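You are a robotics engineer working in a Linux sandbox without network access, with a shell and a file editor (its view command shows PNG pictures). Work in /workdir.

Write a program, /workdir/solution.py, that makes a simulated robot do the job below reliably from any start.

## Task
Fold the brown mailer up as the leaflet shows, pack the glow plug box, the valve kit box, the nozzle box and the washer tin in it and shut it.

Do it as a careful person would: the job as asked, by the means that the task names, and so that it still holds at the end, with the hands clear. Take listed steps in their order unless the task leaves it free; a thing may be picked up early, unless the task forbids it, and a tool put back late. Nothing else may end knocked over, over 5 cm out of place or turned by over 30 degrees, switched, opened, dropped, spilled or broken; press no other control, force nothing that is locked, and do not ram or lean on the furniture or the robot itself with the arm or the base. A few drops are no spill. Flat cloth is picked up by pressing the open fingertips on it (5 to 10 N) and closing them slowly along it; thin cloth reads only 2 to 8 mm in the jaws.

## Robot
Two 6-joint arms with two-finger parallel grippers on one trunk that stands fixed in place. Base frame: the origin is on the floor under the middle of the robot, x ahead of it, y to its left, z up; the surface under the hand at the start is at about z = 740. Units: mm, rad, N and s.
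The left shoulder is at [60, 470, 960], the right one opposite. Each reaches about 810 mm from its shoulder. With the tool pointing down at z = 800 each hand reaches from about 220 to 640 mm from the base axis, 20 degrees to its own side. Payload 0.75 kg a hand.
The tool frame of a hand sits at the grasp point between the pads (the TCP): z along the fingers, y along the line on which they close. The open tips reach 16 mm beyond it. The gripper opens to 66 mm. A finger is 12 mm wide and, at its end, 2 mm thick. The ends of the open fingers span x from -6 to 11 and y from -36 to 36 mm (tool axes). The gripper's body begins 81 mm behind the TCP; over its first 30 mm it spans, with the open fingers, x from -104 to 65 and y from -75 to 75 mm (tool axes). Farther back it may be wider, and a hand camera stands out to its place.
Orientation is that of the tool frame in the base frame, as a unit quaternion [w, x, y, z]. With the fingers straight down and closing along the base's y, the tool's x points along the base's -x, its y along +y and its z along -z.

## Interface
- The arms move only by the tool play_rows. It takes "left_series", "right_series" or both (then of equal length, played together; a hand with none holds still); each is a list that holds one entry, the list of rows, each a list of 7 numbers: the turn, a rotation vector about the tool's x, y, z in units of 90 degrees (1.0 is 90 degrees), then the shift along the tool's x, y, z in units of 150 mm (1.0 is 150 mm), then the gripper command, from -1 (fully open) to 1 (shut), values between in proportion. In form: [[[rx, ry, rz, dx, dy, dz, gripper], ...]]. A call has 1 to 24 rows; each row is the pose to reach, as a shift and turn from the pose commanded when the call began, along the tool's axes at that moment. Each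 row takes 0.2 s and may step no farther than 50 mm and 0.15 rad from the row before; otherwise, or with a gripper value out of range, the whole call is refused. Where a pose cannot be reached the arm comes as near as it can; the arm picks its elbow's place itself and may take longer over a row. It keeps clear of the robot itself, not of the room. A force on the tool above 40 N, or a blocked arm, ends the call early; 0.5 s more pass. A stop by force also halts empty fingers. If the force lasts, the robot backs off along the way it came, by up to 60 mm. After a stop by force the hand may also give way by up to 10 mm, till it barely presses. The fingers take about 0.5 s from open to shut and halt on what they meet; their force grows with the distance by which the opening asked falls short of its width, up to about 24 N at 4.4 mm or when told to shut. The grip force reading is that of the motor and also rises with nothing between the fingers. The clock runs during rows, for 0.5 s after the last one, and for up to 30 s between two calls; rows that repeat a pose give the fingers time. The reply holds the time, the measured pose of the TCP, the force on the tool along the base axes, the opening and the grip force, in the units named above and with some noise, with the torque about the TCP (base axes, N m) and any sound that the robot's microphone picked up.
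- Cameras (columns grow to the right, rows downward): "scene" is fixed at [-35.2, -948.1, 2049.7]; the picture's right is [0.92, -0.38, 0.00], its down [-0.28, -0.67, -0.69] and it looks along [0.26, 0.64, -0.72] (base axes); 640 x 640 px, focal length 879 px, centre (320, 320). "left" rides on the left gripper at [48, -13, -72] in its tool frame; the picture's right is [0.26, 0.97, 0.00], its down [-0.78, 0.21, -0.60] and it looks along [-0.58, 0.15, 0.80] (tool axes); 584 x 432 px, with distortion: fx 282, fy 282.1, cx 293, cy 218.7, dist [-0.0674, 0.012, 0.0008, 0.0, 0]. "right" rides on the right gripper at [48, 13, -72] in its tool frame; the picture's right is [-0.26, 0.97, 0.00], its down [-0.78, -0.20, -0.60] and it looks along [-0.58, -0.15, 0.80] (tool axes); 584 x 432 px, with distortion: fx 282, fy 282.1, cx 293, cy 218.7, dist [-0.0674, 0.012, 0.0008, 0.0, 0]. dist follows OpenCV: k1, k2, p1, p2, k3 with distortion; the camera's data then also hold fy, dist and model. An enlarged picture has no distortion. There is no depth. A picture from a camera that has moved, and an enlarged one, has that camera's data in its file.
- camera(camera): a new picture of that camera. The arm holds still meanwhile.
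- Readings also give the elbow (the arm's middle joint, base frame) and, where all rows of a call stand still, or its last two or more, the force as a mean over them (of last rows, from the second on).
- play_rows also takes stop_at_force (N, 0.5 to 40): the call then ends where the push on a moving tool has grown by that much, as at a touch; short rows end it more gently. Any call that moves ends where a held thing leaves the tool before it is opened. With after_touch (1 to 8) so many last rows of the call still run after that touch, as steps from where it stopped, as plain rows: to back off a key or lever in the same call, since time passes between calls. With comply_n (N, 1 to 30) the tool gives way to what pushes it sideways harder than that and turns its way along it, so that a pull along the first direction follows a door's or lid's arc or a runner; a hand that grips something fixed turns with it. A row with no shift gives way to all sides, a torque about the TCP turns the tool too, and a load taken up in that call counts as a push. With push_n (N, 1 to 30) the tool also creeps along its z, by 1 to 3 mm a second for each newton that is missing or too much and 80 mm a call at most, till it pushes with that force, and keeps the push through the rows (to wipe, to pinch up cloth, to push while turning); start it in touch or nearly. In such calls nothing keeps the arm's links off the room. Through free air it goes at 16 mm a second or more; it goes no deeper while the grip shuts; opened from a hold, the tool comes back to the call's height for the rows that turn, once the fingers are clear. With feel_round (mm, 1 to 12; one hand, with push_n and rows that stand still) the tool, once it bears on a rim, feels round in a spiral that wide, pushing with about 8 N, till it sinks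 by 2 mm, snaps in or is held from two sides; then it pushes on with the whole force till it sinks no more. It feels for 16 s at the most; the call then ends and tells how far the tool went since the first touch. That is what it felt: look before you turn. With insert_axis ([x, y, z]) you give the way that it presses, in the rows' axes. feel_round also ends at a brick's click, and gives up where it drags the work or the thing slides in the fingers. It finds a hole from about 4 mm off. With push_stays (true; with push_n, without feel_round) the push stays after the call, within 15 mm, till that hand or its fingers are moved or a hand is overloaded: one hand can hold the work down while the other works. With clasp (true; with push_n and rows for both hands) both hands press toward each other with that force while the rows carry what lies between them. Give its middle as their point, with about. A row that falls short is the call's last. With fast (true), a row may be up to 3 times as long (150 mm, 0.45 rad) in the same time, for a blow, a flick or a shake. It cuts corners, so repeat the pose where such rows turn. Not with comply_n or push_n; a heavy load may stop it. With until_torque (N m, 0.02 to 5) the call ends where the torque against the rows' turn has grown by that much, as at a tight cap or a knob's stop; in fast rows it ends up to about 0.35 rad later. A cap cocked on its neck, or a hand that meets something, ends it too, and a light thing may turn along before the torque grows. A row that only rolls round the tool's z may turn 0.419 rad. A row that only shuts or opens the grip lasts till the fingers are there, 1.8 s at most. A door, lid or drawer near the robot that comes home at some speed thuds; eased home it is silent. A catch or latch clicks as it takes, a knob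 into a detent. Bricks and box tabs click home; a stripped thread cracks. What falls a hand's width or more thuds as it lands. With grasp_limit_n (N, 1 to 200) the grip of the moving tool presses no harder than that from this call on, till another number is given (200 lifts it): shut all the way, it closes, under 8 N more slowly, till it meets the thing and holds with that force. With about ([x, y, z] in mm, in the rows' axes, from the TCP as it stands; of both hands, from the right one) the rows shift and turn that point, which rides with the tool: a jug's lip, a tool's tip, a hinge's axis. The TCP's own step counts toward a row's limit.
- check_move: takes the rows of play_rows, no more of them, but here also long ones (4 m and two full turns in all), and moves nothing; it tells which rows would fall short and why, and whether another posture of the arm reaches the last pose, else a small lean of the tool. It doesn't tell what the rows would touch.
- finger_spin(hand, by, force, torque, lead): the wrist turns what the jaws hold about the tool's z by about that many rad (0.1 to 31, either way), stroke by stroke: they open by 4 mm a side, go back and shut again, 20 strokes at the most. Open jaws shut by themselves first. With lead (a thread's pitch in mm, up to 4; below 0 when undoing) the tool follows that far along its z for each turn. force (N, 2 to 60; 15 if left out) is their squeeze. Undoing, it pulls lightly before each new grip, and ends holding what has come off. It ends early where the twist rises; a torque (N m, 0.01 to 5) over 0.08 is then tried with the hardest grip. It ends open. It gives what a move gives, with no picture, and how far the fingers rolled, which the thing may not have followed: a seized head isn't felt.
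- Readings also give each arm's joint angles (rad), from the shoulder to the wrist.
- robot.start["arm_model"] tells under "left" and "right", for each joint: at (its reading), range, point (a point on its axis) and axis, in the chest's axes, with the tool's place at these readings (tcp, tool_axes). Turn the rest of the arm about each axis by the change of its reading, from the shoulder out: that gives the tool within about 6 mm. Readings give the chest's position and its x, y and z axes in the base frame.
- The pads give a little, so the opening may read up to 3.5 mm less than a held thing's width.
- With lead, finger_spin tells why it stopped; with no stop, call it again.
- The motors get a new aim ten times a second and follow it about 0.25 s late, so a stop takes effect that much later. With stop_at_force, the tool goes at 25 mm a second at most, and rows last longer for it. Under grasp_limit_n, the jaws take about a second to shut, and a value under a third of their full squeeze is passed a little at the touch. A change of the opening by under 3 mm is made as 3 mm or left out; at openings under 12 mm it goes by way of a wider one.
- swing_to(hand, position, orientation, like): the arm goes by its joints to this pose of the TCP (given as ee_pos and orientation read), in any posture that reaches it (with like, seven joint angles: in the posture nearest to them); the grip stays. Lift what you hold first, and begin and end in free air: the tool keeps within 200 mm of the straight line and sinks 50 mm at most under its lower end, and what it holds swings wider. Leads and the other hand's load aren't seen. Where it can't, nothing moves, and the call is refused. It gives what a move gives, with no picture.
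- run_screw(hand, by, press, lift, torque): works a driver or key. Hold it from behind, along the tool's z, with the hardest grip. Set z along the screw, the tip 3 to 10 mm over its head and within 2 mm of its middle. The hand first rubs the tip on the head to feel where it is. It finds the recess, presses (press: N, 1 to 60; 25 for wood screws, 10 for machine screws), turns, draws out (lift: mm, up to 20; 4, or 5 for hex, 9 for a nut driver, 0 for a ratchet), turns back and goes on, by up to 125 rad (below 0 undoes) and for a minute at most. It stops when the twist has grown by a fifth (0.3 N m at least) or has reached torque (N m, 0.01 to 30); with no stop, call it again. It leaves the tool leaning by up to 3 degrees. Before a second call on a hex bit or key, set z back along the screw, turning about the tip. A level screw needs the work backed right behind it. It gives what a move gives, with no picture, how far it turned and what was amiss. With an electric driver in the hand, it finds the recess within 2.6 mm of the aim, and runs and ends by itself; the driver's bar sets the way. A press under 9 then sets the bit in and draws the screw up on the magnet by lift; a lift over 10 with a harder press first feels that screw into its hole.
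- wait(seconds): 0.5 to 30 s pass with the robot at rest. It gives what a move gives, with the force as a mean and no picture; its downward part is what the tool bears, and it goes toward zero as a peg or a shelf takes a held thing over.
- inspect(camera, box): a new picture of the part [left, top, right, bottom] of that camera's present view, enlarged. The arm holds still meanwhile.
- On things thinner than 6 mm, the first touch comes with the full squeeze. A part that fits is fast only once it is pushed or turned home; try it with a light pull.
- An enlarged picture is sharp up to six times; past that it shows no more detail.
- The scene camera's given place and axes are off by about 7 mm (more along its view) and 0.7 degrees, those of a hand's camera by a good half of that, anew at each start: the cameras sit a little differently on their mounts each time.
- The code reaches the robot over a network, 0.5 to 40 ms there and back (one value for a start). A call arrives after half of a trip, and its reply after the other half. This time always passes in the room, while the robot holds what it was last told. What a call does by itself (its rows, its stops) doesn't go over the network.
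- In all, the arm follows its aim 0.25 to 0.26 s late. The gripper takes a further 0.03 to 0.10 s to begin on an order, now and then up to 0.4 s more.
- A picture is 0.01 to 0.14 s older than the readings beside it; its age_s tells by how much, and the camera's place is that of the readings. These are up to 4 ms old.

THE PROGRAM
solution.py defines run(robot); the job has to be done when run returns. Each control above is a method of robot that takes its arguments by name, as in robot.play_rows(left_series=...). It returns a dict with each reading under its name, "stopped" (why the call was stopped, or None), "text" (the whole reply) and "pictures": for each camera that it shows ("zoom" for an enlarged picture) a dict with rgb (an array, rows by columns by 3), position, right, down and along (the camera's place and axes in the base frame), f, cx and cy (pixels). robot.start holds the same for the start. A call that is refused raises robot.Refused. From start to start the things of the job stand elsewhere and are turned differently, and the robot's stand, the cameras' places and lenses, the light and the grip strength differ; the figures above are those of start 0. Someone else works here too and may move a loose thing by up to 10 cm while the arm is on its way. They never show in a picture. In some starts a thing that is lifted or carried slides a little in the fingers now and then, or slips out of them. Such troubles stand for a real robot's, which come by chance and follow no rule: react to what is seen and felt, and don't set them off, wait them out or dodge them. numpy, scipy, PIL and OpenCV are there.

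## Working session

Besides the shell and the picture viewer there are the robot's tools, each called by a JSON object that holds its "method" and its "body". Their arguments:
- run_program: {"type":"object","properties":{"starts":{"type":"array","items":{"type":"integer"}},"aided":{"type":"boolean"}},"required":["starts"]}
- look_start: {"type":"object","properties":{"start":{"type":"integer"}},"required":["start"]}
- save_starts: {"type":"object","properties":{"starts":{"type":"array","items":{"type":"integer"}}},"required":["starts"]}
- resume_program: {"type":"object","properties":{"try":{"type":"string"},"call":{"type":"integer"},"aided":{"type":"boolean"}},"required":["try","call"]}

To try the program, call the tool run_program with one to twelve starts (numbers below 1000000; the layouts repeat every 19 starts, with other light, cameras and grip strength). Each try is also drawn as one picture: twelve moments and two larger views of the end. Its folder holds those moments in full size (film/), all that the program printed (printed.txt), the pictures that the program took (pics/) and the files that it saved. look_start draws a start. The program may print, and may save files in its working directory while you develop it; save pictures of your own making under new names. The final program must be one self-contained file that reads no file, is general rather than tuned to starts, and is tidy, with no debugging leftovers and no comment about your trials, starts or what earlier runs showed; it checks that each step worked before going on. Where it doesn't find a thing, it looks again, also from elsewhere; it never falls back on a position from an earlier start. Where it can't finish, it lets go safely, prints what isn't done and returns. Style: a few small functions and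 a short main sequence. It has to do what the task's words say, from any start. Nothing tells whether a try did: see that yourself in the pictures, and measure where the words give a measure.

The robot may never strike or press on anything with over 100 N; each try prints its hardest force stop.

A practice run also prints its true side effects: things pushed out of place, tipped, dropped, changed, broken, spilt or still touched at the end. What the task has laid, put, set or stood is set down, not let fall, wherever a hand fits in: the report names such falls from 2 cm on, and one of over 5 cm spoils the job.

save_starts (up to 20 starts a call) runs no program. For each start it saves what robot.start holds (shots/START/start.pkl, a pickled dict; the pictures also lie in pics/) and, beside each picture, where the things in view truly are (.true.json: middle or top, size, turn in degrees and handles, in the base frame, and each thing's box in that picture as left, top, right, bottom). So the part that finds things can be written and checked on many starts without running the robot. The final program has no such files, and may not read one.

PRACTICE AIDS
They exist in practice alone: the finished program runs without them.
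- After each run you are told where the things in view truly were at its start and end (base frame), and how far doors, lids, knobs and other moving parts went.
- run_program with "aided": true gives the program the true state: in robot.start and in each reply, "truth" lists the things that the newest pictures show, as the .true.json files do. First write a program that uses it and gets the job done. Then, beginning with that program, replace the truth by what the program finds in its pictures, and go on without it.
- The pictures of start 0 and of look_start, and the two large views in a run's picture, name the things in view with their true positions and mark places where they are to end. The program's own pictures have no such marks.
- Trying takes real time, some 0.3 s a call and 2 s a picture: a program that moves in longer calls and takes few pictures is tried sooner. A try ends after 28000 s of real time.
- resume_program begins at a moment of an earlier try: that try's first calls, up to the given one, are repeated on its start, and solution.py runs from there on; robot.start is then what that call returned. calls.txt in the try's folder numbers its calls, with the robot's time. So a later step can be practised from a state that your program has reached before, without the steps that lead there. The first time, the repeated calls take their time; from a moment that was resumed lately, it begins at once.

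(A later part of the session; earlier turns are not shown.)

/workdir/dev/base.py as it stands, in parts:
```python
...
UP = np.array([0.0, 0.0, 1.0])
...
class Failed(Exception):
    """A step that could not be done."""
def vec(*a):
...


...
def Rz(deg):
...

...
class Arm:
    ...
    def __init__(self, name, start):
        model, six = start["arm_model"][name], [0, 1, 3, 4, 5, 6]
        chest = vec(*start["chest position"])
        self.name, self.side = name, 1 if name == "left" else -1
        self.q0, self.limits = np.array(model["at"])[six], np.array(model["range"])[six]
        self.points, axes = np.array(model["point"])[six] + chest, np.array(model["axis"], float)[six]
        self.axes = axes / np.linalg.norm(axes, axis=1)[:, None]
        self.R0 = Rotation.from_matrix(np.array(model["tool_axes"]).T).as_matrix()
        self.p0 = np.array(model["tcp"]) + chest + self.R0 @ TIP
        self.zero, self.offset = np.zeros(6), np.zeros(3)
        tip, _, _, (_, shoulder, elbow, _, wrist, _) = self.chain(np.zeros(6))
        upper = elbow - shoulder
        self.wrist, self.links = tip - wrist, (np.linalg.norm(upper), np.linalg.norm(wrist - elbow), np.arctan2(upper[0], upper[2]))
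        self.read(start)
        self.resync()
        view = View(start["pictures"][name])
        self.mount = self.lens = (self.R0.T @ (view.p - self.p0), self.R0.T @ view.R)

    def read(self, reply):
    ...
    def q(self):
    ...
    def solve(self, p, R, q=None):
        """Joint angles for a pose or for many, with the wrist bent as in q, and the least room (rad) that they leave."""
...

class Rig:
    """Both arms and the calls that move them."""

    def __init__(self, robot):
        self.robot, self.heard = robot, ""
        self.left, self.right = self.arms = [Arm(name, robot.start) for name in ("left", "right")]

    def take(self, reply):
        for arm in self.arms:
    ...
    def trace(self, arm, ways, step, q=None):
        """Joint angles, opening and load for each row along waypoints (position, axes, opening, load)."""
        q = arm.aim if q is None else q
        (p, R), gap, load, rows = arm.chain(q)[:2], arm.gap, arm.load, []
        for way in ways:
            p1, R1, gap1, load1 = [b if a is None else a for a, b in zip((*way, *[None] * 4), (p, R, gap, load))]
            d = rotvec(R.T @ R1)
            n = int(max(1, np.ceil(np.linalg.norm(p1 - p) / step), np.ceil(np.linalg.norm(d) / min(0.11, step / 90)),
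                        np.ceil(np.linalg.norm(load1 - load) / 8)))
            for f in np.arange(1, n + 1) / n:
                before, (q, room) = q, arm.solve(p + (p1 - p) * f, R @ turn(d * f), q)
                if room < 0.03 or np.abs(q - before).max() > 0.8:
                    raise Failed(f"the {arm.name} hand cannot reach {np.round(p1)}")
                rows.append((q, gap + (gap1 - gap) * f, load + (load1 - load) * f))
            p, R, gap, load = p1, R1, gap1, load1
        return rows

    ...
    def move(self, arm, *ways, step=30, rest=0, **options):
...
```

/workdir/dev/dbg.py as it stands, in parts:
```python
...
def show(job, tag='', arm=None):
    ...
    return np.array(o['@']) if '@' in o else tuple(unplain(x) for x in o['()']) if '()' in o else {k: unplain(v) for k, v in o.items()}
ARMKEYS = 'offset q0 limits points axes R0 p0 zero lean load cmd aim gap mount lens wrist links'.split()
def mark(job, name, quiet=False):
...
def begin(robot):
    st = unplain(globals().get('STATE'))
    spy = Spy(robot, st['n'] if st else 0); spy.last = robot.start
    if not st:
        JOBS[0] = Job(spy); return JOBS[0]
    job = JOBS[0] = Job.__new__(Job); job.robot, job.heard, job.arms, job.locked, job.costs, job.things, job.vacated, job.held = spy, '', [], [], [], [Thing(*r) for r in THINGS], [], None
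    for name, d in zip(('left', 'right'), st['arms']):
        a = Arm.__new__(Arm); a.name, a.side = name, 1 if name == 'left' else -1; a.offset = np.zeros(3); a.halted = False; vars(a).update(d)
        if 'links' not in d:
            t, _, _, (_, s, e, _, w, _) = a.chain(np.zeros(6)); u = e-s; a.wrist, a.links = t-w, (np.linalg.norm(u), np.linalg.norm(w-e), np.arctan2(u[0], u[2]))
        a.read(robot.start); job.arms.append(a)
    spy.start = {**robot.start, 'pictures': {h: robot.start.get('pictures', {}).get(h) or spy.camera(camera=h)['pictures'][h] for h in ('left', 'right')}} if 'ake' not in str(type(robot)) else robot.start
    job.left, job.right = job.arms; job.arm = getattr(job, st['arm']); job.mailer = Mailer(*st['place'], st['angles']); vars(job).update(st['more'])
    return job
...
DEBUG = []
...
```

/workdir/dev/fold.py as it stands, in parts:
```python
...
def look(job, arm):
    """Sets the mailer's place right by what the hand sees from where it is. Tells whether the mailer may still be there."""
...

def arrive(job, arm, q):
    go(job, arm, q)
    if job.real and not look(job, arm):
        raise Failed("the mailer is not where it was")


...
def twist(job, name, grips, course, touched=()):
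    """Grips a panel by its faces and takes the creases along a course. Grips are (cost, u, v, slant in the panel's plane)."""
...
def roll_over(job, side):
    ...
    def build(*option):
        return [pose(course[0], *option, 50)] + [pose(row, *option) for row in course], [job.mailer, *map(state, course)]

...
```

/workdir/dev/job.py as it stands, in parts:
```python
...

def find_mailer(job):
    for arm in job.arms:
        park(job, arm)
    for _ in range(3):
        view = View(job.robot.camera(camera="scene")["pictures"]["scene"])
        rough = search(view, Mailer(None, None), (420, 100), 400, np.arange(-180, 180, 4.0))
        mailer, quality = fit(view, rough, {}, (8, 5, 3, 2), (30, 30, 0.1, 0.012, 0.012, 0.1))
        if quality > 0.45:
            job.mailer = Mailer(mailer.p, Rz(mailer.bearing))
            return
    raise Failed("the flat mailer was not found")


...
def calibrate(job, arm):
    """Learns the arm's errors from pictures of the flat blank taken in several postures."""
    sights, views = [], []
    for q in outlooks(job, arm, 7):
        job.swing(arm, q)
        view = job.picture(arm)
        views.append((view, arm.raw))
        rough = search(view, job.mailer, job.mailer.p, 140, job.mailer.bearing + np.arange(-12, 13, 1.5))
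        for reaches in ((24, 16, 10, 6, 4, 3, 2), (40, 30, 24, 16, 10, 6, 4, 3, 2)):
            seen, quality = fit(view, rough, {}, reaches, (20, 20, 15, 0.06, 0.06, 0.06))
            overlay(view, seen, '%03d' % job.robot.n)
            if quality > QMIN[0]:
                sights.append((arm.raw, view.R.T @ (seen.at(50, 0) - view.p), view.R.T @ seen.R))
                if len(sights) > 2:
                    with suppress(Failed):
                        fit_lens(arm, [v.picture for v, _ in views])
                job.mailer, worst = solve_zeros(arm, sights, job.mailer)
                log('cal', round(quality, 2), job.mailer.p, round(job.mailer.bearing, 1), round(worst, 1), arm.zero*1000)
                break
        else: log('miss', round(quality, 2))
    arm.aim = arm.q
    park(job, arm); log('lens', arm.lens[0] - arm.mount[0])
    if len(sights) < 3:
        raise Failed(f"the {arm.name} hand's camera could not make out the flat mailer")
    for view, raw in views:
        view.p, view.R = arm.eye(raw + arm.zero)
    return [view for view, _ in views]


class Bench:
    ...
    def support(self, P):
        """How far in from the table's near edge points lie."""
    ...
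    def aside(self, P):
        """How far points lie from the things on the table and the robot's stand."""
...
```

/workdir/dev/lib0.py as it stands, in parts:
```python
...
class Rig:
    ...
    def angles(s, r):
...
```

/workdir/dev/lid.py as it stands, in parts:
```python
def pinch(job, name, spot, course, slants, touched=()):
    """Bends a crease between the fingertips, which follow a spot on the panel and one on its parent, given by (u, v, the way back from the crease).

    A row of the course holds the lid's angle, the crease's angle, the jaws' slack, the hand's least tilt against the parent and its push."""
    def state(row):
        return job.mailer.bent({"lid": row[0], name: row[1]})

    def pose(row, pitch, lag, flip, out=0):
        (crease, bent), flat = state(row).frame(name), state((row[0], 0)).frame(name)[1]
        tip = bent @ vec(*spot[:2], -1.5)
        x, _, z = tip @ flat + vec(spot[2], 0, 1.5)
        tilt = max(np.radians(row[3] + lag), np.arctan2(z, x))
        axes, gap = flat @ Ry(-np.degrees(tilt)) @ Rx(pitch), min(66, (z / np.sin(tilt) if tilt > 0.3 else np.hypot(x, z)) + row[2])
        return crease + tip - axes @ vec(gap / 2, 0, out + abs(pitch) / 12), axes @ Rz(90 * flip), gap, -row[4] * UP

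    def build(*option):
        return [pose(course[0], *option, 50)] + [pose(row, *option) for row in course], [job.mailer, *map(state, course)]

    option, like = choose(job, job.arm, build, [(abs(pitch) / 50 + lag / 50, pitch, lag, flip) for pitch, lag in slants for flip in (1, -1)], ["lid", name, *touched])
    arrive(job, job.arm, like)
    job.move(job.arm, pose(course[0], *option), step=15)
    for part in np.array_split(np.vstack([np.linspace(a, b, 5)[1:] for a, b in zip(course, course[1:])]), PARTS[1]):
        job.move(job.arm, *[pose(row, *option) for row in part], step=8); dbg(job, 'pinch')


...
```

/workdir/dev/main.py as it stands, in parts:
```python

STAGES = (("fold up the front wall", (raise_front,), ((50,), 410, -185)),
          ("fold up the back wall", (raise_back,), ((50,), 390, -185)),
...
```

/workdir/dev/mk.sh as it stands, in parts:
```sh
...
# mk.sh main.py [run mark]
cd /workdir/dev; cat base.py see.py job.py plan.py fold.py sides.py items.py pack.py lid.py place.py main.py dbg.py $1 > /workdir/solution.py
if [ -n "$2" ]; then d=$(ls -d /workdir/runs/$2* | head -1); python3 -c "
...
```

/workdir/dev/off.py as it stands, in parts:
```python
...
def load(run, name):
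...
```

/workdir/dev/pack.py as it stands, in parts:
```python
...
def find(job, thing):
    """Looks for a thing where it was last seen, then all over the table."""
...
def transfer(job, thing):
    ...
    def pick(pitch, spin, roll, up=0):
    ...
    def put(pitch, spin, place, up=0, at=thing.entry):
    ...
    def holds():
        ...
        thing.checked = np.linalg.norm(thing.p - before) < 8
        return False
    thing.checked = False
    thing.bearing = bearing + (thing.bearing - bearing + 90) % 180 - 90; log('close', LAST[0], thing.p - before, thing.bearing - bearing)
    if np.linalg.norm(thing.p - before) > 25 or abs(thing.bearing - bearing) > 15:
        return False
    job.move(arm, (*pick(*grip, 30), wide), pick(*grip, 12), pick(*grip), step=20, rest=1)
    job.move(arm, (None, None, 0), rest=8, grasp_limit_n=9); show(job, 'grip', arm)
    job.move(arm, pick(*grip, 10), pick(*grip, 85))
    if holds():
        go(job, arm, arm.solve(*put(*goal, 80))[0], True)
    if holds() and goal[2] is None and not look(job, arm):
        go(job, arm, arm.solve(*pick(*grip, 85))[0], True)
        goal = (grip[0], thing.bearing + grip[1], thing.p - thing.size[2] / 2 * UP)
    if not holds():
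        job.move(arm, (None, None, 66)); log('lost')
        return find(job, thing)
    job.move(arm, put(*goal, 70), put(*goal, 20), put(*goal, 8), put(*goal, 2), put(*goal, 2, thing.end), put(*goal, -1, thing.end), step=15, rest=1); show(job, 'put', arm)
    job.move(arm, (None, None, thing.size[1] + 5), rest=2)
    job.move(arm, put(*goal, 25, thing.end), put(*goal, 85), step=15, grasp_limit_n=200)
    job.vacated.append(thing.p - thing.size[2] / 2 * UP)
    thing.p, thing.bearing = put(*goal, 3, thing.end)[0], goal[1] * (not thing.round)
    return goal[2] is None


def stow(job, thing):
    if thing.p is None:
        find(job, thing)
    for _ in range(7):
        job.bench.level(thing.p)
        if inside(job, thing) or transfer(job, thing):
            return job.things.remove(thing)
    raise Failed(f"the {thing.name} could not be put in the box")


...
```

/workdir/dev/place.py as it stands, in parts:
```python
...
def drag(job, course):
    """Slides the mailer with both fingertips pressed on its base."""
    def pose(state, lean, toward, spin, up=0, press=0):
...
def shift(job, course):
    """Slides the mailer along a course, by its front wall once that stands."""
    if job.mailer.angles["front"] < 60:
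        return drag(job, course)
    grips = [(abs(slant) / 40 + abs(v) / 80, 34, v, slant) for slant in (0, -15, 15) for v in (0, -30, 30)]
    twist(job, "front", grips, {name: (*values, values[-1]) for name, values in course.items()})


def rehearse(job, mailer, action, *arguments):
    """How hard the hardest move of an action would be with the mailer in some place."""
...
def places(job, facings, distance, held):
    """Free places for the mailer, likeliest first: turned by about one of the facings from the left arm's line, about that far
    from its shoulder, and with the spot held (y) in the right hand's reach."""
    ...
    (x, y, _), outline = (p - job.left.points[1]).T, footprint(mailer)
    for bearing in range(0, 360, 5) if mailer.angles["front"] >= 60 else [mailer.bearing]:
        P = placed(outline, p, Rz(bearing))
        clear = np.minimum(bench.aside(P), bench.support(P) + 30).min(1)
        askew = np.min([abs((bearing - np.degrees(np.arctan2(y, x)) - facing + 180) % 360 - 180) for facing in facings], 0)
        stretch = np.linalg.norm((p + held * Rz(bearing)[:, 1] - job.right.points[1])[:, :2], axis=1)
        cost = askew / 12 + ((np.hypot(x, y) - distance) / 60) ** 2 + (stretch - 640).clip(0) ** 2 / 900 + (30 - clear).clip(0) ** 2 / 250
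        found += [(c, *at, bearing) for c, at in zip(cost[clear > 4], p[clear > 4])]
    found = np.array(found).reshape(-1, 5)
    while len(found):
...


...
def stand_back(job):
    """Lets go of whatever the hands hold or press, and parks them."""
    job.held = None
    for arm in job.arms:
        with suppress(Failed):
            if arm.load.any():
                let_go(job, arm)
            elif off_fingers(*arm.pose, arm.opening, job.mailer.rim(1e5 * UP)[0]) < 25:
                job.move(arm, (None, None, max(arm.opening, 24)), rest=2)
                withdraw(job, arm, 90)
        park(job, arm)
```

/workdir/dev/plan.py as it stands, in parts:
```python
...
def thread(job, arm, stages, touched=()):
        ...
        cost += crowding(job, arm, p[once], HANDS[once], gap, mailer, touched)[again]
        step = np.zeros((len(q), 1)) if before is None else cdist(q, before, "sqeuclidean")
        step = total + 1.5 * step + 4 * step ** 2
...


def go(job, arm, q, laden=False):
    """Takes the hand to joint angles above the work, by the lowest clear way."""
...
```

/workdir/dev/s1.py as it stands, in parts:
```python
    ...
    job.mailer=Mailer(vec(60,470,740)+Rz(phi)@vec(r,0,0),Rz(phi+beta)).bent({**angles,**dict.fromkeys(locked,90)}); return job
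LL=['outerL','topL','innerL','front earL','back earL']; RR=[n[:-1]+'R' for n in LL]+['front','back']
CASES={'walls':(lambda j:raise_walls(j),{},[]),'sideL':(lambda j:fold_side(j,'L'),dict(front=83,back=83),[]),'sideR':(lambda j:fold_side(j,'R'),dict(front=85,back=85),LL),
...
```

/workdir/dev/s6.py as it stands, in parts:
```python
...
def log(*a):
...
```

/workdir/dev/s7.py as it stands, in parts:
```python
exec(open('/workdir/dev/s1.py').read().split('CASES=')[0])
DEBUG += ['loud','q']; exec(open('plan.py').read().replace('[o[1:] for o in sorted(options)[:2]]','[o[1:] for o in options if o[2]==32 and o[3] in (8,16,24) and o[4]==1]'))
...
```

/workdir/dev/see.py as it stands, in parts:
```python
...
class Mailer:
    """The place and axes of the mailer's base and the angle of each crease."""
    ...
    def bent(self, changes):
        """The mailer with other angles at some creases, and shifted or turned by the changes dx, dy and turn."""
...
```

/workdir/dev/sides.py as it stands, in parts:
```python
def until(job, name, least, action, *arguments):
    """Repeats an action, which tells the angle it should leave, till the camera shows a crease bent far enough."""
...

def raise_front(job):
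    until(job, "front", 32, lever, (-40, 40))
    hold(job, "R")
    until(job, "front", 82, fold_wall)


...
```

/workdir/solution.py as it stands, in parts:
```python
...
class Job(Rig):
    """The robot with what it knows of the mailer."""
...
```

```bash
cd /workdir/dev; cat > s9.py <<'E'
exec(open('/workdir/dev/s1.py').read().split('CASES=')[0])
DEBUG += ['loud','q']
exec(open('base.py').read().replace('''                    raise Failed(f"the {arm.name} hand cannot reach''','''                    print('ROWS',[np.round(r[0],2).tolist() for r in rows[-3:]],np.round(q,2).tolist(),room);raise Failed(f"the {arm.name} hand cannot reach''').split('class Rig')[1].join(['class Rig2','']))
Job.trace=Rig2.trace
j=load('069_start11','cal')
for x,y,b in ((420,168,-20),(456,180,-20),(372,144,-10),(408,180,-30)):
    j.mailer=Mailer(vec(x,y,740),Rz(b)).bent({'front':84,'back':84,'innerL':36,'back earL':30}); print(rehearse(j,j.mailer,fold_side,'L'),WHY)
E
time python3 s9.py | cut -c1-420
```

```text
thread 0.57 [(0.1, 40, -60, -85), (0.3, 40, -60, -100)]
thread 10.92 [(0.6, 40, 100, 170), (1.0, 28, 100, 155), (0.7, 28, 100, 170), (0.2, 40, 100, -175), (0.4, 28, 120, -175), (0.6, 28, 120, -175), (0.4, 28, 120, -160), (0.5, 28, 140, -145), (0.7, 28, 140, -145), (0.8, 40, 120, -145), (0.9, 40, 120, -145), (1.7, 40, 120, -145)]
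thread 9.9 [(0.2, 40, -140, -175), (0.2, 40, -140, 170), (0.9, 28, -160, -175), (0.7, 28, 140, 170), (0.2, 28, 120, 140), (0.0, 28, 100, 125), (0.0, 28, 100, 125), (0.1, 28, 100, 125), (0.2, 28, 100, 125), (0.2, 28, 100, 125), (0.0, 40, 100, 125), (0.5, 40, 80, 110), (0.8, 50, 80, 95)]
ROWS [[0.59, 0.39, 2.32, 1.65, -0.28, -1.43], [0.54, 0.37, 2.32, 1.66, -0.2, -1.45], [0.48, 0.37, 2.32, 1.73, -0.09, -1.61]] [0.42, 0.37, 2.31, -2.27, -0.04, 2.31] 0.7315426304694492
inf [Failed('the left hand cannot reach [411. 307. 754.]'), 4]
thread 0.56 [(0.1, 28, -80, -85), (0.3, 28, -80, -85)]
thread 11.06 [(1.0, 28, 100, 155), (1.2, 28, 100, 155), (0.9, 28, 100, 170), (0.7, 28, 120, -175), (0.4, 28, 120, -175), (0.5, 28, 120, -175), (0.3, 28, 120, -160), (0.4, 28, 140, -145), (0.6, 28, 140, -145), (0.7, 40, 120, -145), (0.9, 40, 120, -145), (1.7, 40, 120, -145)]
thread 8.03 [(0.0, 50, -160, 110), (0.3, 40, -160, 110), (0.4, 40, -160, 110), (0.6, 40, -160, 110), (0.9, 28, 160, 125), (0.4, 28, 140, 110), (0.2, 28, 120, 95), (0.2, 28, 120, 80), (0.2, 28, 120, 65), (0.2, 28, 100, 50), (0.3, 28, 100, 35), (0.2, 28, 80, 20), (0.6, 28, 60, 5)]
ROWS [[0.5, 0.45, 2.28, -2.2, 0.3, 1.13], [0.45, 0.44, 2.26, -2.24, 0.18, 1.2], [0.41, 0.43, 2.23, -2.46, 0.07, 1.43]] [0.36, 0.43, 2.2, 1.46, 0.06, -2.46] 0.511224541862632
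inf [Failed('the left hand cannot reach [459. 310. 756.]'), 4]
thread 0.55 [(0.1, 28, -70, 175), (0.3, 28, -70, 160)]
thread 13.49 [(0.2, 40, 70, 130), (0.3, 40, 70, 130), (0.1, 40, 70, 130), (0.1, 40, 90, 145), (0.6, 40, 110, 175), (0.9, 40, 110, 160), (0.9, 40, 110, 145), (1.3, 40, 110, 130), (1.0, 40, 110, 115), (1.9, 50, 110, 115), (1.1, 50, 110, 115), (3.0, 50, 110, 115)]
thread 8.99 [(1.1, 28, 130, 70), (1.6, 28, 110, 70), (1.1, 28, 110, 70), (0.8, 28, 110, 70), (0.6, 28, 110, 55), (0.4, 28, 90, 40), (0.2, 28, 90, 25), (0.2, 28, 90, 25), (0.2, 28, 90, 25), (0.2, 28, 90, 25), (0.2, 28, 90, 25), (0.3, 28, 70, -5), (0.3, 28, 70, -5)]
choose 6 None
  why (37, 8, 0, -1) 1 [2.1 0.5 0.9 2.8]|[2.1 0.6 0.7 2.7]room=12.5|[2.1 0.5 0.7 2.8]|JUMP[ 2.   0.1  0.8 -3. ]|[ 1.9 -0.2  1.  -2.6]|[ 1.7 -0.3  1.2 -2.4]|[ 1.5 -0.4  1.4 -2.3]|[ 1.8 -0.2  1.1 -2.5]|[ 2.   0.1  0.8 -2.9]
  why (37, 8, 0, -1) -1 [ 2.1 -2.7 -0.9 -0.4]|[ 2.1 -2.6 -0.7 -0.4]|[ 2.1 -2.6 -0.7 -0.4]|[ 2.  -3.  -0.8  0.2]|JUMP[ 1.9  2.9 -1.   0.6]|[ 1.7  2.8 -1.2  0.8]|[ 1.5  2.7 -1.4  0.9]|[ 1.8  2.9 -1.1  0.7]|JUMP[ 2.  -3.  -0.8  0.2]
  why (37, 8, 0, 1) 1 [ 2.   0.5  0.9 -0.4]|[ 2.1  0.6  0.7 -0.4]room=11.7|[ 2.1  0.5  0.7 -0.3]|[2.  0.1 0.8 0.2]|[ 1.9 -0.2  1.   0.6]flap=1.5|[ 1.7 -0.3  1.2  0.8]flap=16.0|[ 1.5 -0.4  1.4  0.9]flap=16.0|[ 1.8 -0.2  1.1  0.6]flap=11.5|[2.  0.1 0.9 0.2]
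  why (37, 8, 0, 1) -1 [ 2.  -2.7 -0.9  2.8]|[ 2.1 -2.6 -0.7  2.7]|[ 2.1 -2.6 -0.7  2.8]|JUMP[ 2.  -3.  -0.8 -3. ]|JUMP[ 1.9  2.9 -1.  -2.6]|[ 1.7  2.8 -1.2 -2.4]|[ 1.5  2.7 -1.4 -2.3]|[ 1.8  2.9 -1.1 -2.5]|JUMP[ 2.  -3.  -0.9 -2.9]
inf [Failed('the left hand has no way to get there'), 4]
thread 0.76 [(0.2, 28, -50, 0), (0.4, 28, -50, -15)]
thread 10.49 [(1.0, 28, 110, -15), (1.2, 28, 110, -15), (1.2, 40, 110, 0), (0.8, 40, 110, 0), (0.6, 40, 110, 0), (0.4, 28, 130, 0), (0.4, 28, 130, 0), (0.5, 28, 150, 0), (0.2, 40, 130, 15), (0.2, 40, 130, 0), (0.5, 40, 150, 15), (0.8, 40, 150, 15)]
thread 9.01 [(1.3, 40, 70, 0), (2.1, 28, 30, -15), (1.7, 28, 50, 0), (1.3, 28, 70, 0), (0.7, 28, 70, 0), (0.4, 28, 70, 0), (0.2, 28, 90, 0), (0.0, 28, 90, 0), (0.0, 28, 90, 0), (0.0, 28, 90, 0), (0.0, 28, 90, 0), (0.1, 28, 70, 0), (0.1, 28, 70, 0)]
choose 4.65 [37, 32, 8, 1]
  why [37, 32, 8, 1] 1 [ 1.7  0.4  1.  -0.7]|[ 1.8  0.5  0.9 -0.8]room=4.2|[ 1.8  0.5  0.9 -0.7]|[ 1.9  0.2  0.7 -0.3]|[ 1.9 -0.3  0.8  0.1]flap=1.3|[ 1.9 -0.5  0.9  0.5]flap=1.6|[ 1.8 -0.7  1.   0.7]flap=1.7|[ 1.9 -0.3  0.8  0.2]flap=1.3|[ 1.9  0.2  0.8 -0.3]
  why [37, 32, 8, 1] -1 [ 1.7 -2.7 -1.   2.4]|[ 1.8 -2.6 -0.9  2.4]|[ 1.8 -2.6 -0.9  2.4]|[ 1.9 -3.  -0.7  2.8]|JUMP[ 1.9  2.9 -0.8 -3. ]|[ 1.9  2.6 -0.9 -2.7]|[ 1.8  2.4 -1.  -2.5]|[ 1.9  2.8 -0.8 -2.9]|JUMP[ 1.9 -3.  -0.8  2.8]
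  why (37, 8, 0, -1) 1 [1.5 0.3 1.2 2.6]|[1.5 0.4 1.1 2.5]room=2.3|[1.6 0.4 1.1 2.6]|[1.7 0.1 1.  2.9]|JUMP[ 1.7 -0.2  1.  -3. ]|[ 1.7 -0.4  1.1 -2.8]|[ 1.6 -0.6  1.2 -2.6]|[ 1.7 -0.3  1.  -3. ]|JUMP[1.7 0.1 1.  2.9]
  why (37, 8, 0, -1) -1 [ 1.5 -2.8 -1.2 -0.6]|[ 1.5 -2.8 -1.1 -0.6]|[ 1.6 -2.8 -1.1 -0.6]|[ 1.7 -3.  -1.  -0.3]|JUMP[ 1.7  2.9 -1.   0.1]|[ 1.7  2.7 -1.1  0.4]|[ 1.6  2.5 -1.2  0.6]|[ 1.7  2.9 -1.   0.2]|JUMP[ 1.7 -3.  -1.  -0.3]
  why (37, 8, 0, 1) 1 [ 1.4  0.3  1.2 -0.6]|[ 1.5  0.4  1.1 -0.6]|[ 1.5  0.4  1.1 -0.6]|[ 1.6  0.1  1.  -0.3]|[ 1.7 -0.2  1.   0.1]flap=1.5|[ 1.7 -0.4  1.1  0.3]flap=16.0|[ 1.6 -0.6  1.2  0.5]flap=16.0|[ 1.7 -0.3  1.1  0.2]flap=11.5|[ 1.6  0.1  1.  -0.3]
  why (37, 8, 0, 1) -1 [ 1.4 -2.8 -1.2  2.6]|[ 1.5 -2.8 -1.1  2.5]|[ 1.5 -2.8 -1.1  2.6]|[ 1.6 -3.  -1.   2.9]|JUMP[ 1.7  2.9 -1.  -3. ]|[ 1.7  2.7 -1.1 -2.8]|[ 1.6  2.6 -1.2 -2.6]|[ 1.7  2.9 -1.1 -3. ]|JUMP[ 1.6 -3.  -1.   2.9]
gripped 2
choose 6 None
  why (-11, 8, 0, -1) 1 [1.4 0.4 1.4 2.6]|[1.6 0.5 1.1 2.6]|[1.6 0.5 1.1 2.6]|[1.7 0.3 1.  2.8]|[1.7 0.  0.9 3. ]|JUMP[ 1.7 -0.3  0.9 -3. ]wingL=0.5|[ 1.7 -0.6  0.9 -2.7]lid=0.7|[ 1.7 -0.8  1.  -2.5]lid=1.2|[ 1.7 -0.7  1.  -2.5]lid=0.7|[ 1.7 -0.7  1.  -2.6]lid=0.6|[ 1.7 -0.4  0.9 -2.9]wingL=0.5
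  why (-11, 8, 0, -1) -1 [ 1.4 -2.7 -1.4 -0.5]|[ 1.6 -2.7 -1.1 -0.6]|[ 1.6 -2.7 -1.1 -0.6]|[ 1.7 -2.9 -1.  -0.4]|[ 1.7 -3.1 -0.9 -0.1]|JUMP[ 1.7  2.9 -0.9  0.1]|[ 1.7  2.6 -0.9  0.4]|[ 1.7  2.4 -1.   0.7]|[ 1.7  2.4 -1.   0.6]|[ 1.7  2.5 -1.   0.6]|[ 1.7  2.8 -0.9  0.2]
  why (-11, 8, 0, 1) 1 [ 1.4  0.4  1.4 -0.5]|[ 1.6  0.5  1.1 -0.6]|[ 1.6  0.5  1.1 -0.6]|[ 1.6  0.3  1.  -0.4]|[ 1.7  0.   0.9 -0.1]wingL=2.8|[ 1.7 -0.3  0.9  0.1]wingL=9.0|[ 1.7 -0.6  0.9  0.4]wingL=16.0|[ 1.7 -0.8  1.   0.6]lid=16.0|[ 1.7 -0.7  1.   0.6]lid=16.0|[ 1.7 -0.6  1.1  0.5]lid=16.0|[ 1.7 -0.4  0.9  0.2]wingL=12.1
  why (-11, 8, 0, 1) -1 [ 1.4 -2.7 -1.4  2.6]|[ 1.6 -2.7 -1.1  2.6]|[ 1.6 -2.7 -1.1  2.6]|[ 1.6 -2.9 -1.   2.8]|[ 1.7 -3.1 -0.9  3. ]|JUMP[ 1.7  2.9 -0.9 -3. ]|[ 1.7  2.6 -0.9 -2.7]|[ 1.7  2.4 -1.  -2.5]|[ 1.7  2.4 -1.  -2.6]|[ 1.7  2.5 -1.1 -2.6]|[ 1.7  2.8 -0.9 -2.9]
inf [Failed('the left hand has no way to get there'), 5]
real	0m13.911s
user	0m11.170s
sys	0m2.688s
```

```bash
cd /workdir/dev; cat > sub.py <<'E'
def sub(f,a,b,n=1):
    s=open(f).read(); assert a in s,(f,a); open(f,'w').write(s.replace(a,b,n))
E
python3 - <<'E'
from sub import sub
sub('plan.py','else cdist(q, before, "sqeuclidean")','else cdist(q, before, "sqeuclidean") + 9 * (np.outer(q[:, 4], before[:, 4]) < 0)')
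E
time python3 s6.py v '069_start11' '069_start5' | cut -c1-150
```

```text
069_start11: here [352.6 142.3 740. ] 12 3.181743519781403 [3.7 3.2 0.3 0.5] []
 way [384. 156. 740.] 12 0 1.5
 there 1.5 1.5 [0.6 0.5 0.3 0.5] []
 way [384. 156. 740.] 12 0 1.5
[0 (384,156) r451 b56 0.6 5s] here [384. 156. 740.] 12 4.384157996050942 [1.1 1.1 3.4 4.9 4.1 0.6] []
 way [336. 132. 740.] 0 -12 1.0
 there 1.0 1.2294263937106171 [0.6 0.6 0.3 0.8 1.2 1.2 0.6] []
[1 (336,132) r436 b50 1.2 10s] here [336. 132. 740.] 0 inf [1.3 0.8] [Failed('the left hand has no way to get there'), 3]
 way [420. 168. 740.] -20 -20 0.0
 there 0.0 inf [0.3 0.9 0.8 5.8 3.1 0.1 0.7] [Failed('the left hand has no way to get there'), 8]
 way [384. 156. 740.] -20 -20 0.0
 there 0.1 inf [0.3 0.9 0.8] [Failed('the left hand has no way to get there'), 4]
 way [408. 132. 740.] -25 -25 0.0
 there 0.0 2.879351961711563 [0.4 0.7 0.5 1.1 2.9 0.2 0.8 2. ] [Failed('the left hand has no way to get there'), 4]
 way [408. 180. 740.] -30 -30 0.0
 there 0.1 2.879351961711563 [0.4 0.9 0.7 4.6] [Failed('the left hand has no way to get there'), 5]
 way [372. 144. 740.] -10 -10 0.0
 there 0.0 2.879351961711563 [0.3 1.1 0.7] [Failed('the left hand has no way to get there'), 4]
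 way [456. 180. 740.] -20 -20 0.0
 there 0.0 2.879351961711563 [0.3 0.9 0.8] [Failed('the left hand has no way to get there'), 4]
[2 (408,132) r485 b19 2.9 43s] here [408. 132. 740.] -25 2.1083163758317154 [2.6 1.7] [Failed('the left hand has no way to get there'), 4]
 way [408. 228. 740.] -5 20 0.0
 there 0.1 1.2365452911761932 [0.4 1.2 1.1] [Failed('the left hand has no way to get there'), 4]
[3 (408,228) r423 b29 1.2 3s] here [408. 228. 740.] -5 inf [] [Failed('the right hand has no way to get there'), 1]
 way [324. 132. 740.] 175 -180 0.0
 there 0.1 1.5440831436793223 [0.6 1.1 1.1 0.9 0.3 1.5 0.3 1.1] [Failed('the right hand has no way to get there'), 1]
[4 (324,132) r428 b226 1.5 15s] here [324. 132. 740.] 175 0.44203068539248436 [0.5 0.9] [Failed('the right hand has no way to get there'), 1]
[5 0.9 1s] here [324. 132. 740.] 175 0.2264368504055213 [0.1 0.7 0.3 0.3] [Failed('the right hand has no way to get there'), 1]
[6 0.7 0s] here [324. 132. 740.] 175 0.8204923454366693 [1.3 0.4] [Failed('the right hand has no way to get there'), 1]
[7 1.3 1s] 
069_start5: here [374.3 4.2 740. ] 1 1.338569047348646 [1.8 1.7 0.2 0.6] []
[0 1.8 2s] here [374.3 4.2 740. ] 1 inf [] [Failed('the left hand has no way to get there'), 1]
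 way [312. 72. 740.] -10 -11 1.0
 there 1.0 inf [0.8 0.8 0.2] [Failed('the left hand has no way to get there'), 4]
 way [348. 60. 740.] -5 -6 0.0
 there 0.2 inf [1.6 1.6 0.3] [Failed('the left hand has no way to get there'), 4]
 way [336. 60. 740.] 0 -1 0.0
 there 0.2 inf [1.4 1.5 0.2] [Failed('the left hand has no way to get there'), 4]
 way [300. 36. 740.] -10 -11 0.0
 there 0.2 inf [1.5 1.5 0.4] [Failed('the left hand has no way to get there'), 4]
 way [372. 48. 740.] 0 -1 0.0
 there 0.2 inf [2.2 2.2 0.2] [Failed('the left hand has no way to get there'), 4]
 way [360. 60. 740.] -15 -16 0.0
 there 0.2 inf [1.6 1.6 0.3] [Failed('the left hand has no way to get there'), 4]
 way [360. 60. 740.] 10 9 0.0
 there 0.2 inf [1.8 1.8 0.1] [Failed('the left hand has no way to get there'), 4]
 way [384. 48. 740.] -5 -6 0.0
 there 0.2 inf [2.7 2.7 0.3] [Failed('the left hand has no way to get there'), 4]
 way [336. 24. 740.] -5 -6 0.0
 there 0.2 inf [2.2 2.2 0.3] [Failed('the left hand has no way to get there'), 4]
 way [324. 24. 740.] 0 -1 0.0
 there 0.2 inf [2.1 2.2 0.3] [Failed('the left hand has no way to get there'), 4]
 way [348. 24. 740.] -15 -16 0.0
 there 0.2 inf [2.2 2.7 0.4] [Failed('the left hand has no way to get there'), 4]
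 way [396. 48. 740.] 10 9 0.0
 there 0.2 inf [2.7 2.8 0.2] [Failed('the left hand has no way to get there'), 4]
 way [408. 60. 740.] 0 -1 0.0
 there 0.2 inf [2.7 2.7 0.1] [Failed('the left hand has no way to get there'), 4]
 way [396. 48. 740.] -15 -16 0.0
 there 0.2 inf [2.7 2.8 0.3] [Failed('the left hand has no way to get there'), 4]
 way [348. 60. 740.] -25 -26 1.0
 there 1.0 inf [1.5 1.5 0.5] [Failed('the left hand has no way to get there'), 4]
 way [384. 48. 740.] -25 -26 0.0
 there 0.2 inf [2.2 2.2 0.4] [Failed('the left hand has no way to get there'), 4]
1 FAILED there is no place where the hands can do it

real	1m22.918s
user	1m24.138s
sys	0m14.427s
```

```bash
cd /workdir/dev; python3 - <<'E'
import cv2, numpy as np
m=cv2.imread('/workdir/pics/m.png')
ims=[cv2.imread('/workdir/shots/%d/pics/000_scene.png'%k) for k in (11,5,12)]
import glob
if ims[0] is None: ims=[cv2.imread(glob.glob('/workdir/shots/%d/pics/*scene.png'%k)[0]) for k in (11,5,12)]
row=np.hstack([cv2.resize(i[170:450,120:470],(350,280)) for i in ims])
cv2.imwrite('/workdir/pics/m2.png',cv2.resize(np.vstack([m,row]),None,fx=1.4,fy=1.4,interpolation=cv2.INTER_CUBIC))
E
```

```text
(no output)
```

View /workdir/pics/m2.png

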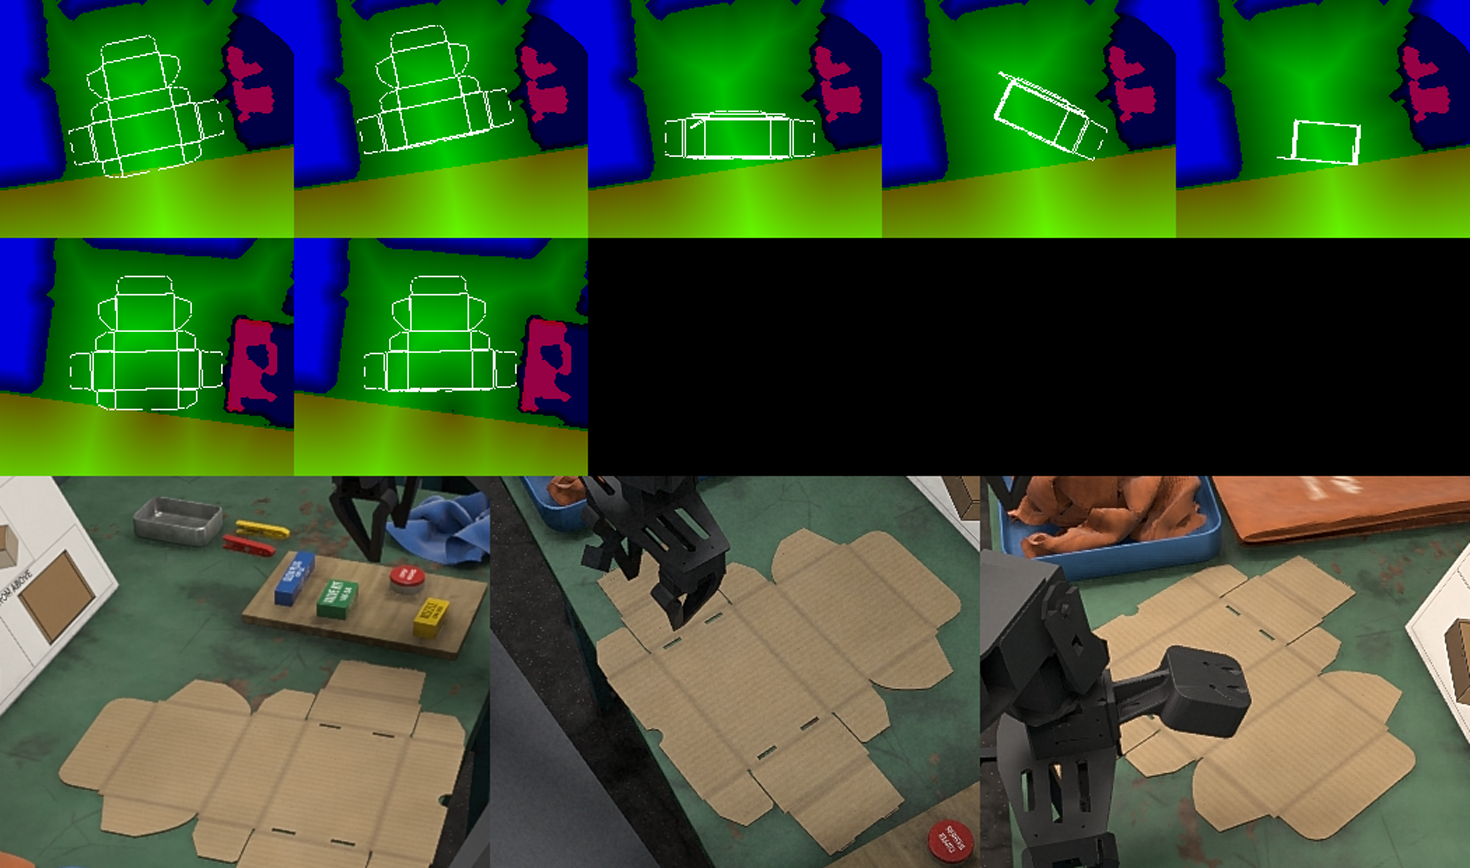

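```bash
cd /workdir/dev; python3 - <<'E'
from sub import sub
sub('place.py','''    """Slides the mailer along a course, by its front wall once that stands."""
    if job.mailer.angles["front"] < 60:
        return drag(job, course)
    grips = [(abs(slant) / 40 + abs(v) / 80, 34, v, slant) for slant in (0, -15, 15) for v in (0, -30, 30)]
    twist(job, "front", grips, {name: (*values, values[-1]) for name, values in course.items()})
''','''    """Slides the mailer along a course, by its front wall once that is raised."""
    front = job.mailer.angles["front"]
    if front < 25:
        return drag(job, course)
    grips = [(abs(slant) / 40 + abs(v) / 80, 34, v, slant) for slant in (0, -15, 15) for v in (0, -30, 30)]
    course = {name: (*values, values[-1]) for name, values in course.items()}
    twist(job, "front", grips, {**course, "front": [max(front, 76)] * (len(course["turn"]) - 1) + [max(front, 42)]})
''')
sub('place.py','if mailer.angles["front"] >= 60 else','if mailer.angles["front"] >= 25 else')
sub('place.py','''        cost = askew / 12 + ((np.hypot(x, y) - distance) / 60) ** 2 + (stretch - 640).clip(0) ** 2 / 900 + (30 - clear).clip(0) ** 2 / 250
''','''        elbow_room = bench.aside(p - 280 * np.sign(held) * Rz(bearing)[:, 1] + 60 * UP)
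        cost = (askew / 12 + ((np.hypot(x, y) - distance) / 60) ** 2 + (stretch - 640).clip(0) ** 2 / 900 * bool(held)
                + (30 - clear).clip(0) ** 2 / 250 + (20 - elbow_room).clip(0) / 15)
''')
sub('place.py','bench.support(P) + 30)','bench.support(P) + 0.25 * np.linalg.norm(outline, axis=1))')
sub('place.py','''    job.held = None
    for arm in job.arms:
        with suppress(Failed):
            if arm.load.any():
''','''    job.held = None
    for arm in job.arms:
        with suppress(Failed):
            if arm.taken_from:
                put_back(job, arm)
            elif arm.load.any():
''')
sub('base.py','self.zero, self.offset = np.zeros(6), np.zeros(3)','self.zero, self.offset, self.taken_from = np.zeros(6), np.zeros(3), None')
sub('dbg.py','a.halted = False;','a.taken_from = None;')
sub('dbg.py',"lens wrist links'","lens wrist links taken_from'")
sub('pack.py','''    job.move(arm, pick(*grip, 10), pick(*grip, 85))
    if holds():
        go(job, arm, arm.solve(*put(*goal, 80))[0], True)
    if holds() and goal[2] is None and not look(job, arm):
        go(job, arm, arm.solve(*pick(*grip, 85))[0], True)
        goal = (grip[0], thing.bearing + grip[1], thing.p - thing.size[2] / 2 * UP)
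    if not holds():
        job.move(arm, (None, None, 66)); log('lost')
        return find(job, thing)
    job.move(arm, put(*goal, 70), put(*goal, 20), put(*goal, 8), put(*goal, 2), put(*goal, 2, thing.end), put(*goal, -1, thing.end), step=15, rest=1); show(job, 'put', arm)
    job.move(arm, (None, None, thing.size[1] + 5), rest=2)
    job.move(arm, put(*goal, 25, thing.end), put(*goal, 85), step=15, grasp_limit_n=200)
    job.vacated.append(thing.p - thing.size[2] / 2 * UP)
''','''    arm.taken_from = pick(*grip)
    job.move(arm, pick(*grip, 10), pick(*grip, 85))
    if holds():
        (arrive if goal[2] is None else go)(job, arm, arm.solve(*put(*goal, 80))[0], True)
    if holds():
        job.move(arm, put(*goal, 70), put(*goal, 20), put(*goal, 8), put(*goal, 2), put(*goal, 2, thing.end), put(*goal, -1, thing.end), step=15, rest=1); show(job, 'put', arm)
        kept, arm.taken_from = holds(), None
        job.move(arm, (None, None, thing.size[1] + 5), rest=2)
        job.move(arm, put(*goal, 25, thing.end), put(*goal, 85), step=15)
    if arm.taken_from or not kept:
        arm.taken_from = None; log('lost')
        return find(job, thing)
    job.vacated.append(thing.p - thing.size[2] / 2 * UP)
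''')
sub('pack.py','''def stow(job, thing):''','''def put_back(job, arm):
    """Sets what the hand holds down where it was taken from."""
    (p, R), arm.taken_from = arm.taken_from, None
    job.move(arm, (arm.pose[0] + 80 * UP, None, 0))
    go(job, arm, arm.solve(p + 80 * UP, R)[0], True)
    job.move(arm, (p + 10 * UP,), (p + UP,), step=15, rest=1)
    job.move(arm, (None, None, 66), rest=2)
    job.move(arm, (p + 80 * UP,))


def stow(job, thing):''')
sub('fold.py','xx','xx') if 0 else None
s=open('plan.py').read(); f=open('fold.py').read()
w='plan.py' if 'def arrive' in s else 'fold.py'
sub(w,'''def arrive(job, arm, q):
    go(job, arm, q)''','''def arrive(job, arm, q, laden=False):
    go(job, arm, q, laden)''')
sub('lid.py','''    job.move(job.arm, pose(course[0], *option), step=15)''','''    job.move(job.arm, pose(course[0], *option), step=15, grasp_limit_n=200)''') if 'pose(course[0]' in open('lid.py').read() else sub('sides.py','''    job.move(job.arm, pose(course[0], *option), step=15)''','''    job.move(job.arm, pose(course[0], *option), step=15, grasp_limit_n=200)''')
sub('sides.py','''def raise_front(job):
    until(job, "front", 32, lever, (-40, 40))
''','''def lift_front(job):
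    until(job, "front", 32, lever, (-40, 40))


def raise_front(job):
''')
sub('main.py','STAGES = (("fold up the front wall"','STAGES = (("lift the front wall", (lift_front,), ((50,), 420, 0)),\n          ("fold up the front wall"')
sub('job.py','''    if len(sights) < 3:
''','''    if len(sights) < 3 or worst > 12:
''')
sub('job.py','''    find_mailer(job)
    views, place = calibrate(job, job.right), job.mailer.p
    more = calibrate(job, job.left)
    job.right.offset = job.mailer.p - place
''','''    find_mailer(job)
    views, place = calibrate(job, job.right), job.mailer.p
    more = calibrate(job, job.left)
    if np.linalg.norm(job.mailer.p - place) > 30:
        raise Failed("the two hands do not see the mailer in the same place")
    job.right.offset = job.mailer.p - place; log('offset', job.right.offset)
''')
E
grep -h "^cal" /workdir/runs/069*/log.txt | awk '{print $(NF-7), $(NF-6)}' | tr '\n' ';' | cut -c1-900; for r in /workdir/runs/069*; do python3 -c "
import json;print(json.load(open('$r/mark_cal.json'))['arms'][1]['offset'])"; done; grep -h "^cal" /workdir/runs/069*/log.txt | tail -3
time python3 s6.py v '069_start12' '069_start7' | cut -c1-120
```

```text
0.1 [;0.6 [;1.3 [;1.7 [;[ -0.6;2.3 [;2.3 [;0.1 [;3.6 [;[ -0.5;2.2 [;2.1 [;3.3 [;3.3 [;0.1 [;1.7 [;1.1 [;1.0 [;1.4 [;1.6 [;1.5 [;0.0 [;1.2 [;-59.9 1.9;2.1 [;2.2 [;2.9 [;3.1 [;0.1 [;1.3 [;1.2 [;1.2 [;1.3 [;[ 0.2;1.4 [;[ -1.8;2.6 [;2.6 [;[ 2.3;3.9 [;3.9 [;3.9 [;0.1 [;0.2 [;0.0 [;0.8 [;2.6 [;2.3 [;3.8 [;3.9 [;4.3 [;0.1 [;2.2 [;2.6 [;3.5 [;3.8 [;4.4 [;4.1 [;0.0 [;1.2 [;1.1 [;[ -0.7;1.5 [;1.9 [;2.7 [;0.0 [;3.0 [;2.8 [;37.2 2.6;37.5 3.0;2.8 [-1.9;37.4 2.7;
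{'@': [1.6585611724365776, -13.353535961158741, 0.0]}
{'@': [-8.509067499286402, 2.0049234454516522, 0.0]}
{'@': [5.043394229890737, -0.2633185426809632, 0.0]}
{'@': [2.0288130938545237, -6.808802987392686, 0.0]}
{'@': [-0.5523240894663672, 4.45369360568742, 0.0]}
cal 0.94 [441.2 221.7 740. ] 37.5 3.0 [-2.3 -1.   0.3 24.5 -6.9 57.5]
cal 0.97 [440.6 221.8 740. ] 37.4 2.8 [-1.9 -1.   1.1 24.8 -7.6 57. ]
cal 0.97 [440.8 221.5 740. ] 37.4 2.7 [-2.6 -0.8  0.2 25.7 -8.2 55.4]
069_start12: here [480.2 336.5 740. ] -60 -0.192292376928197 [0.3 0.3] []
[0 0.3 0s] here [480.2 336.5 740. ] -60 inf [52.6] [Failed('the right hand cannot press on the mailer'), 2]
 way [408. 276. 740.] -35 25 0.0
 there 0.8 0.766128895767573 [0.5 0.3] [Failed('the right hand cannot press on the mailer'), 2]
[1 (408,276) r398 b-5 0.8 5s] here [408. 276. 740.] -35 inf [0.2 0.2] [Failed('the left hand has no way to get there'), 
 way [408. 276. 740.] -35 0 0.0
 there 0.2 inf [0.2 0.2 0.5] [Failed('the left hand has no way to get there'), 4]
 way [360. 264. 740.] -25 10 0.0
 there 0.3 inf [0.1 0.1 0.3] [Failed('the left hand has no way to get there'), 4]
 way [360. 276. 740.] 25 60 2.0
 there 2.0 inf [0.3 0.3 2.8] [Failed('the left hand has no way to get there'), 4]
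 way [444. 276. 740.] -25 10 0.0
 there 0.2 inf [0.4 0.4 0.5] [Failed('the left hand has no way to get there'), 4]
 way [456. 276. 740.] -35 0 0.0
 there 0.2 inf [0.5 0.5 0.5] [Failed('the left hand has no way to get there'), 4]
 way [432. 288. 740.] -45 -10 0.0
 there 0.2 inf [0.4 0.4 0.7] [Failed('the left hand has no way to get there'), 4]
 way [408. 276. 740.] 20 55 1.0
 there 1.0 inf [0.3 0.3 4.1] [Failed('the right hand cannot press on the mailer'), 4]
 way [444. 276. 740.] -15 20 0.0
 there 0.2 inf [0.5 0.5 0.6] [Failed('the left hand has no way to get there'), 4]
 way [432. 276. 740.] -5 30 1.0
 there 1.0 inf [0.4 0.5 0.7] [Failed('the left hand has no way to get there'), 4]
 way [396. 264. 740.] 30 65 4.0
 way [468. 276. 740.] -45 -10 0.0
 there 0.2 inf [0.7 0.7 0.5] [Failed('the left hand has no way to get there'), 4]
 way [432. 276. 740.] 10 45 1.0
 there 1.0 inf [0.5 0.5 3.8] [Failed('the left hand has no way to get there'), 4]
 way [444. 264. 740.] 25 60 2.2
 there 2.2 inf [ 0.5 0.5 53.2] [Failed('the right hand cannot press on the mailer'), 4]
 way [456. 312. 740.] -50 -15 0.0
 there 0.2 inf [0.6 0.6 1.3] [Failed('the left hand has no way to get there'), 4]
 way [468. 312. 740.] -40 -5 1.0
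 there 1.0 inf [0.6 0.6 0.7] [Failed('the left hand has no way to get there'), 4]
 way [504. 276. 740.] -50 -15 0.0
 there 0.2 inf [1.5 1.5 0.7] [Failed('the left hand has no way to get there'), 4]
2 FAILED there is no place where the hands can do it

069_start7: here [440.8 221.5 740. ] 37 -0.32055485900815706 [0.2 0.2] []
[0 0.2 0s] here [440.8 221.5 740. ] 37 inf [50.9] [Failed('the right hand cannot press on the mailer'), 2]
 way [372. 168. 740.] 5 -32 0.0
 way [384. 180. 740.] 15 -22 0.0
 way [384. 180. 740.] -5 -42 0.0
 way [420. 192. 740.] 10 -27 0.0
 there 0.5 0.7536656120490622 [0.7 0.8] [Failed('the left hand has no way to get there'), 1]
[1 (420,192) r454 b47 0.7 5s] here [420. 192. 740.] 10 1.271989640033926 [0.7 0.7 1.8 1.1 1.1 0.8] [Failed('the left han
[2 1.8 5s] here [420. 192. 740.] 10 inf [1.2 0.7 4. 2.8 0. 0.3] [Failed('the left hand has no way to get there'), 7]
 way [396. 192. 740.] -20 -30 0.0
 there 0.1 3.463383007302188 [0.3 0.6 0.5 1.5 2.7 0.2 0.6 3.5] [Failed('the left hand has no way to get there'), 7]
 way [420. 216. 740.] -15 -25 0.0
 there 0.1 3.463383007302188 [0.3 0.8 0.5 5.8 2.7 0.1 0.6] [Failed('the left hand has no way to get there'), 8]
 way [456. 228. 740.] -10 -20 0.0
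 there 0.0 3.463383007302188 [0.4 0.9 0.6 3.8 2.8 0.1 0.7] [Failed('the left hand has no way to get there'), 8]
 way [432. 180. 740.] -20 -30 0.0
 there 0.0 2.852620386320587 [0.4 0.7 0.3 0.9 2.9 0.1 0.8 1.5] [Failed('the left hand has no way to get there'), 8]
 way [420. 216. 740.] -25 -35 0.0
 there 0.1 2.79825143700576 [0.4 0.7 0.5 1.1 2.8 0.2 0.6 2.3] [Failed('the left hand has no way to get there'), 8]
 way [396. 192. 740.] -10 -20 0.0
 there 0.1 2.79825143700576 [0.4 0.8 0.6 5. 2.7 0.1 0.5] [Failed('the left hand has no way to get there'), 8]
[3 (420,216) r440 b10 2.8 60s] here [420. 216. 740.] -25 2.1693833173190713 [2.7 1.8] [Failed('the left hand has no way 
 way [384. 192. 740.] -10 15 0.0
 there 0.1 1.1039262499315936 [0.4 1.1 1. ] [Failed('the left hand has no way to get there'), 8]
[4 (384,192) r426 b30 1.1 3s] here [384. 192. 740.] -10 inf [] [Failed('the right hand has no way to get there'), 1]
 way [348. 168. 740.] 180 -170 0.0
 there 0.1 1.1257918136985388 [0.8 1.1 1.1 0.8 0.2 0.2 0.3 0.4] [Failed('the right hand has no way to get there'), 1]
[5 (348,168) r417 b226 1.1 10s] here [348. 168. 740.] 180 0.46211437065943384 [0.4 1. ] [Failed('the right hand has no w
[6 1.0 1s] here [348. 168. 740.] 180 0.16147362913984253 [0.1 0.7 0.3 0.3] [Failed('the right hand has no way to get the
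[7 0.7 0s] here [348. 168. 740.] 180 0.8034648958468016 [1.3 0.3] [Failed('the right hand has no way to get there'), 1]
[8 1.3 1s] Traceback (most recent call last):
  File "<string>", line 2, in <module>
    import json;print(json.load(open('/workdir/runs/069_start4/mark_cal.json'))['arms'][1]['offset'])
                                ~~~~^^^^^^^^^^^^^^^^^^^^^^^^^^^^^^^^^^^^^^^^^^
FileNotFoundError: [Errno 2] No such file or directory: '/workdir/runs/069_start4/mark_cal.json'

real	1m30.494s
user	1m26.346s
sys	0m17.015s
```

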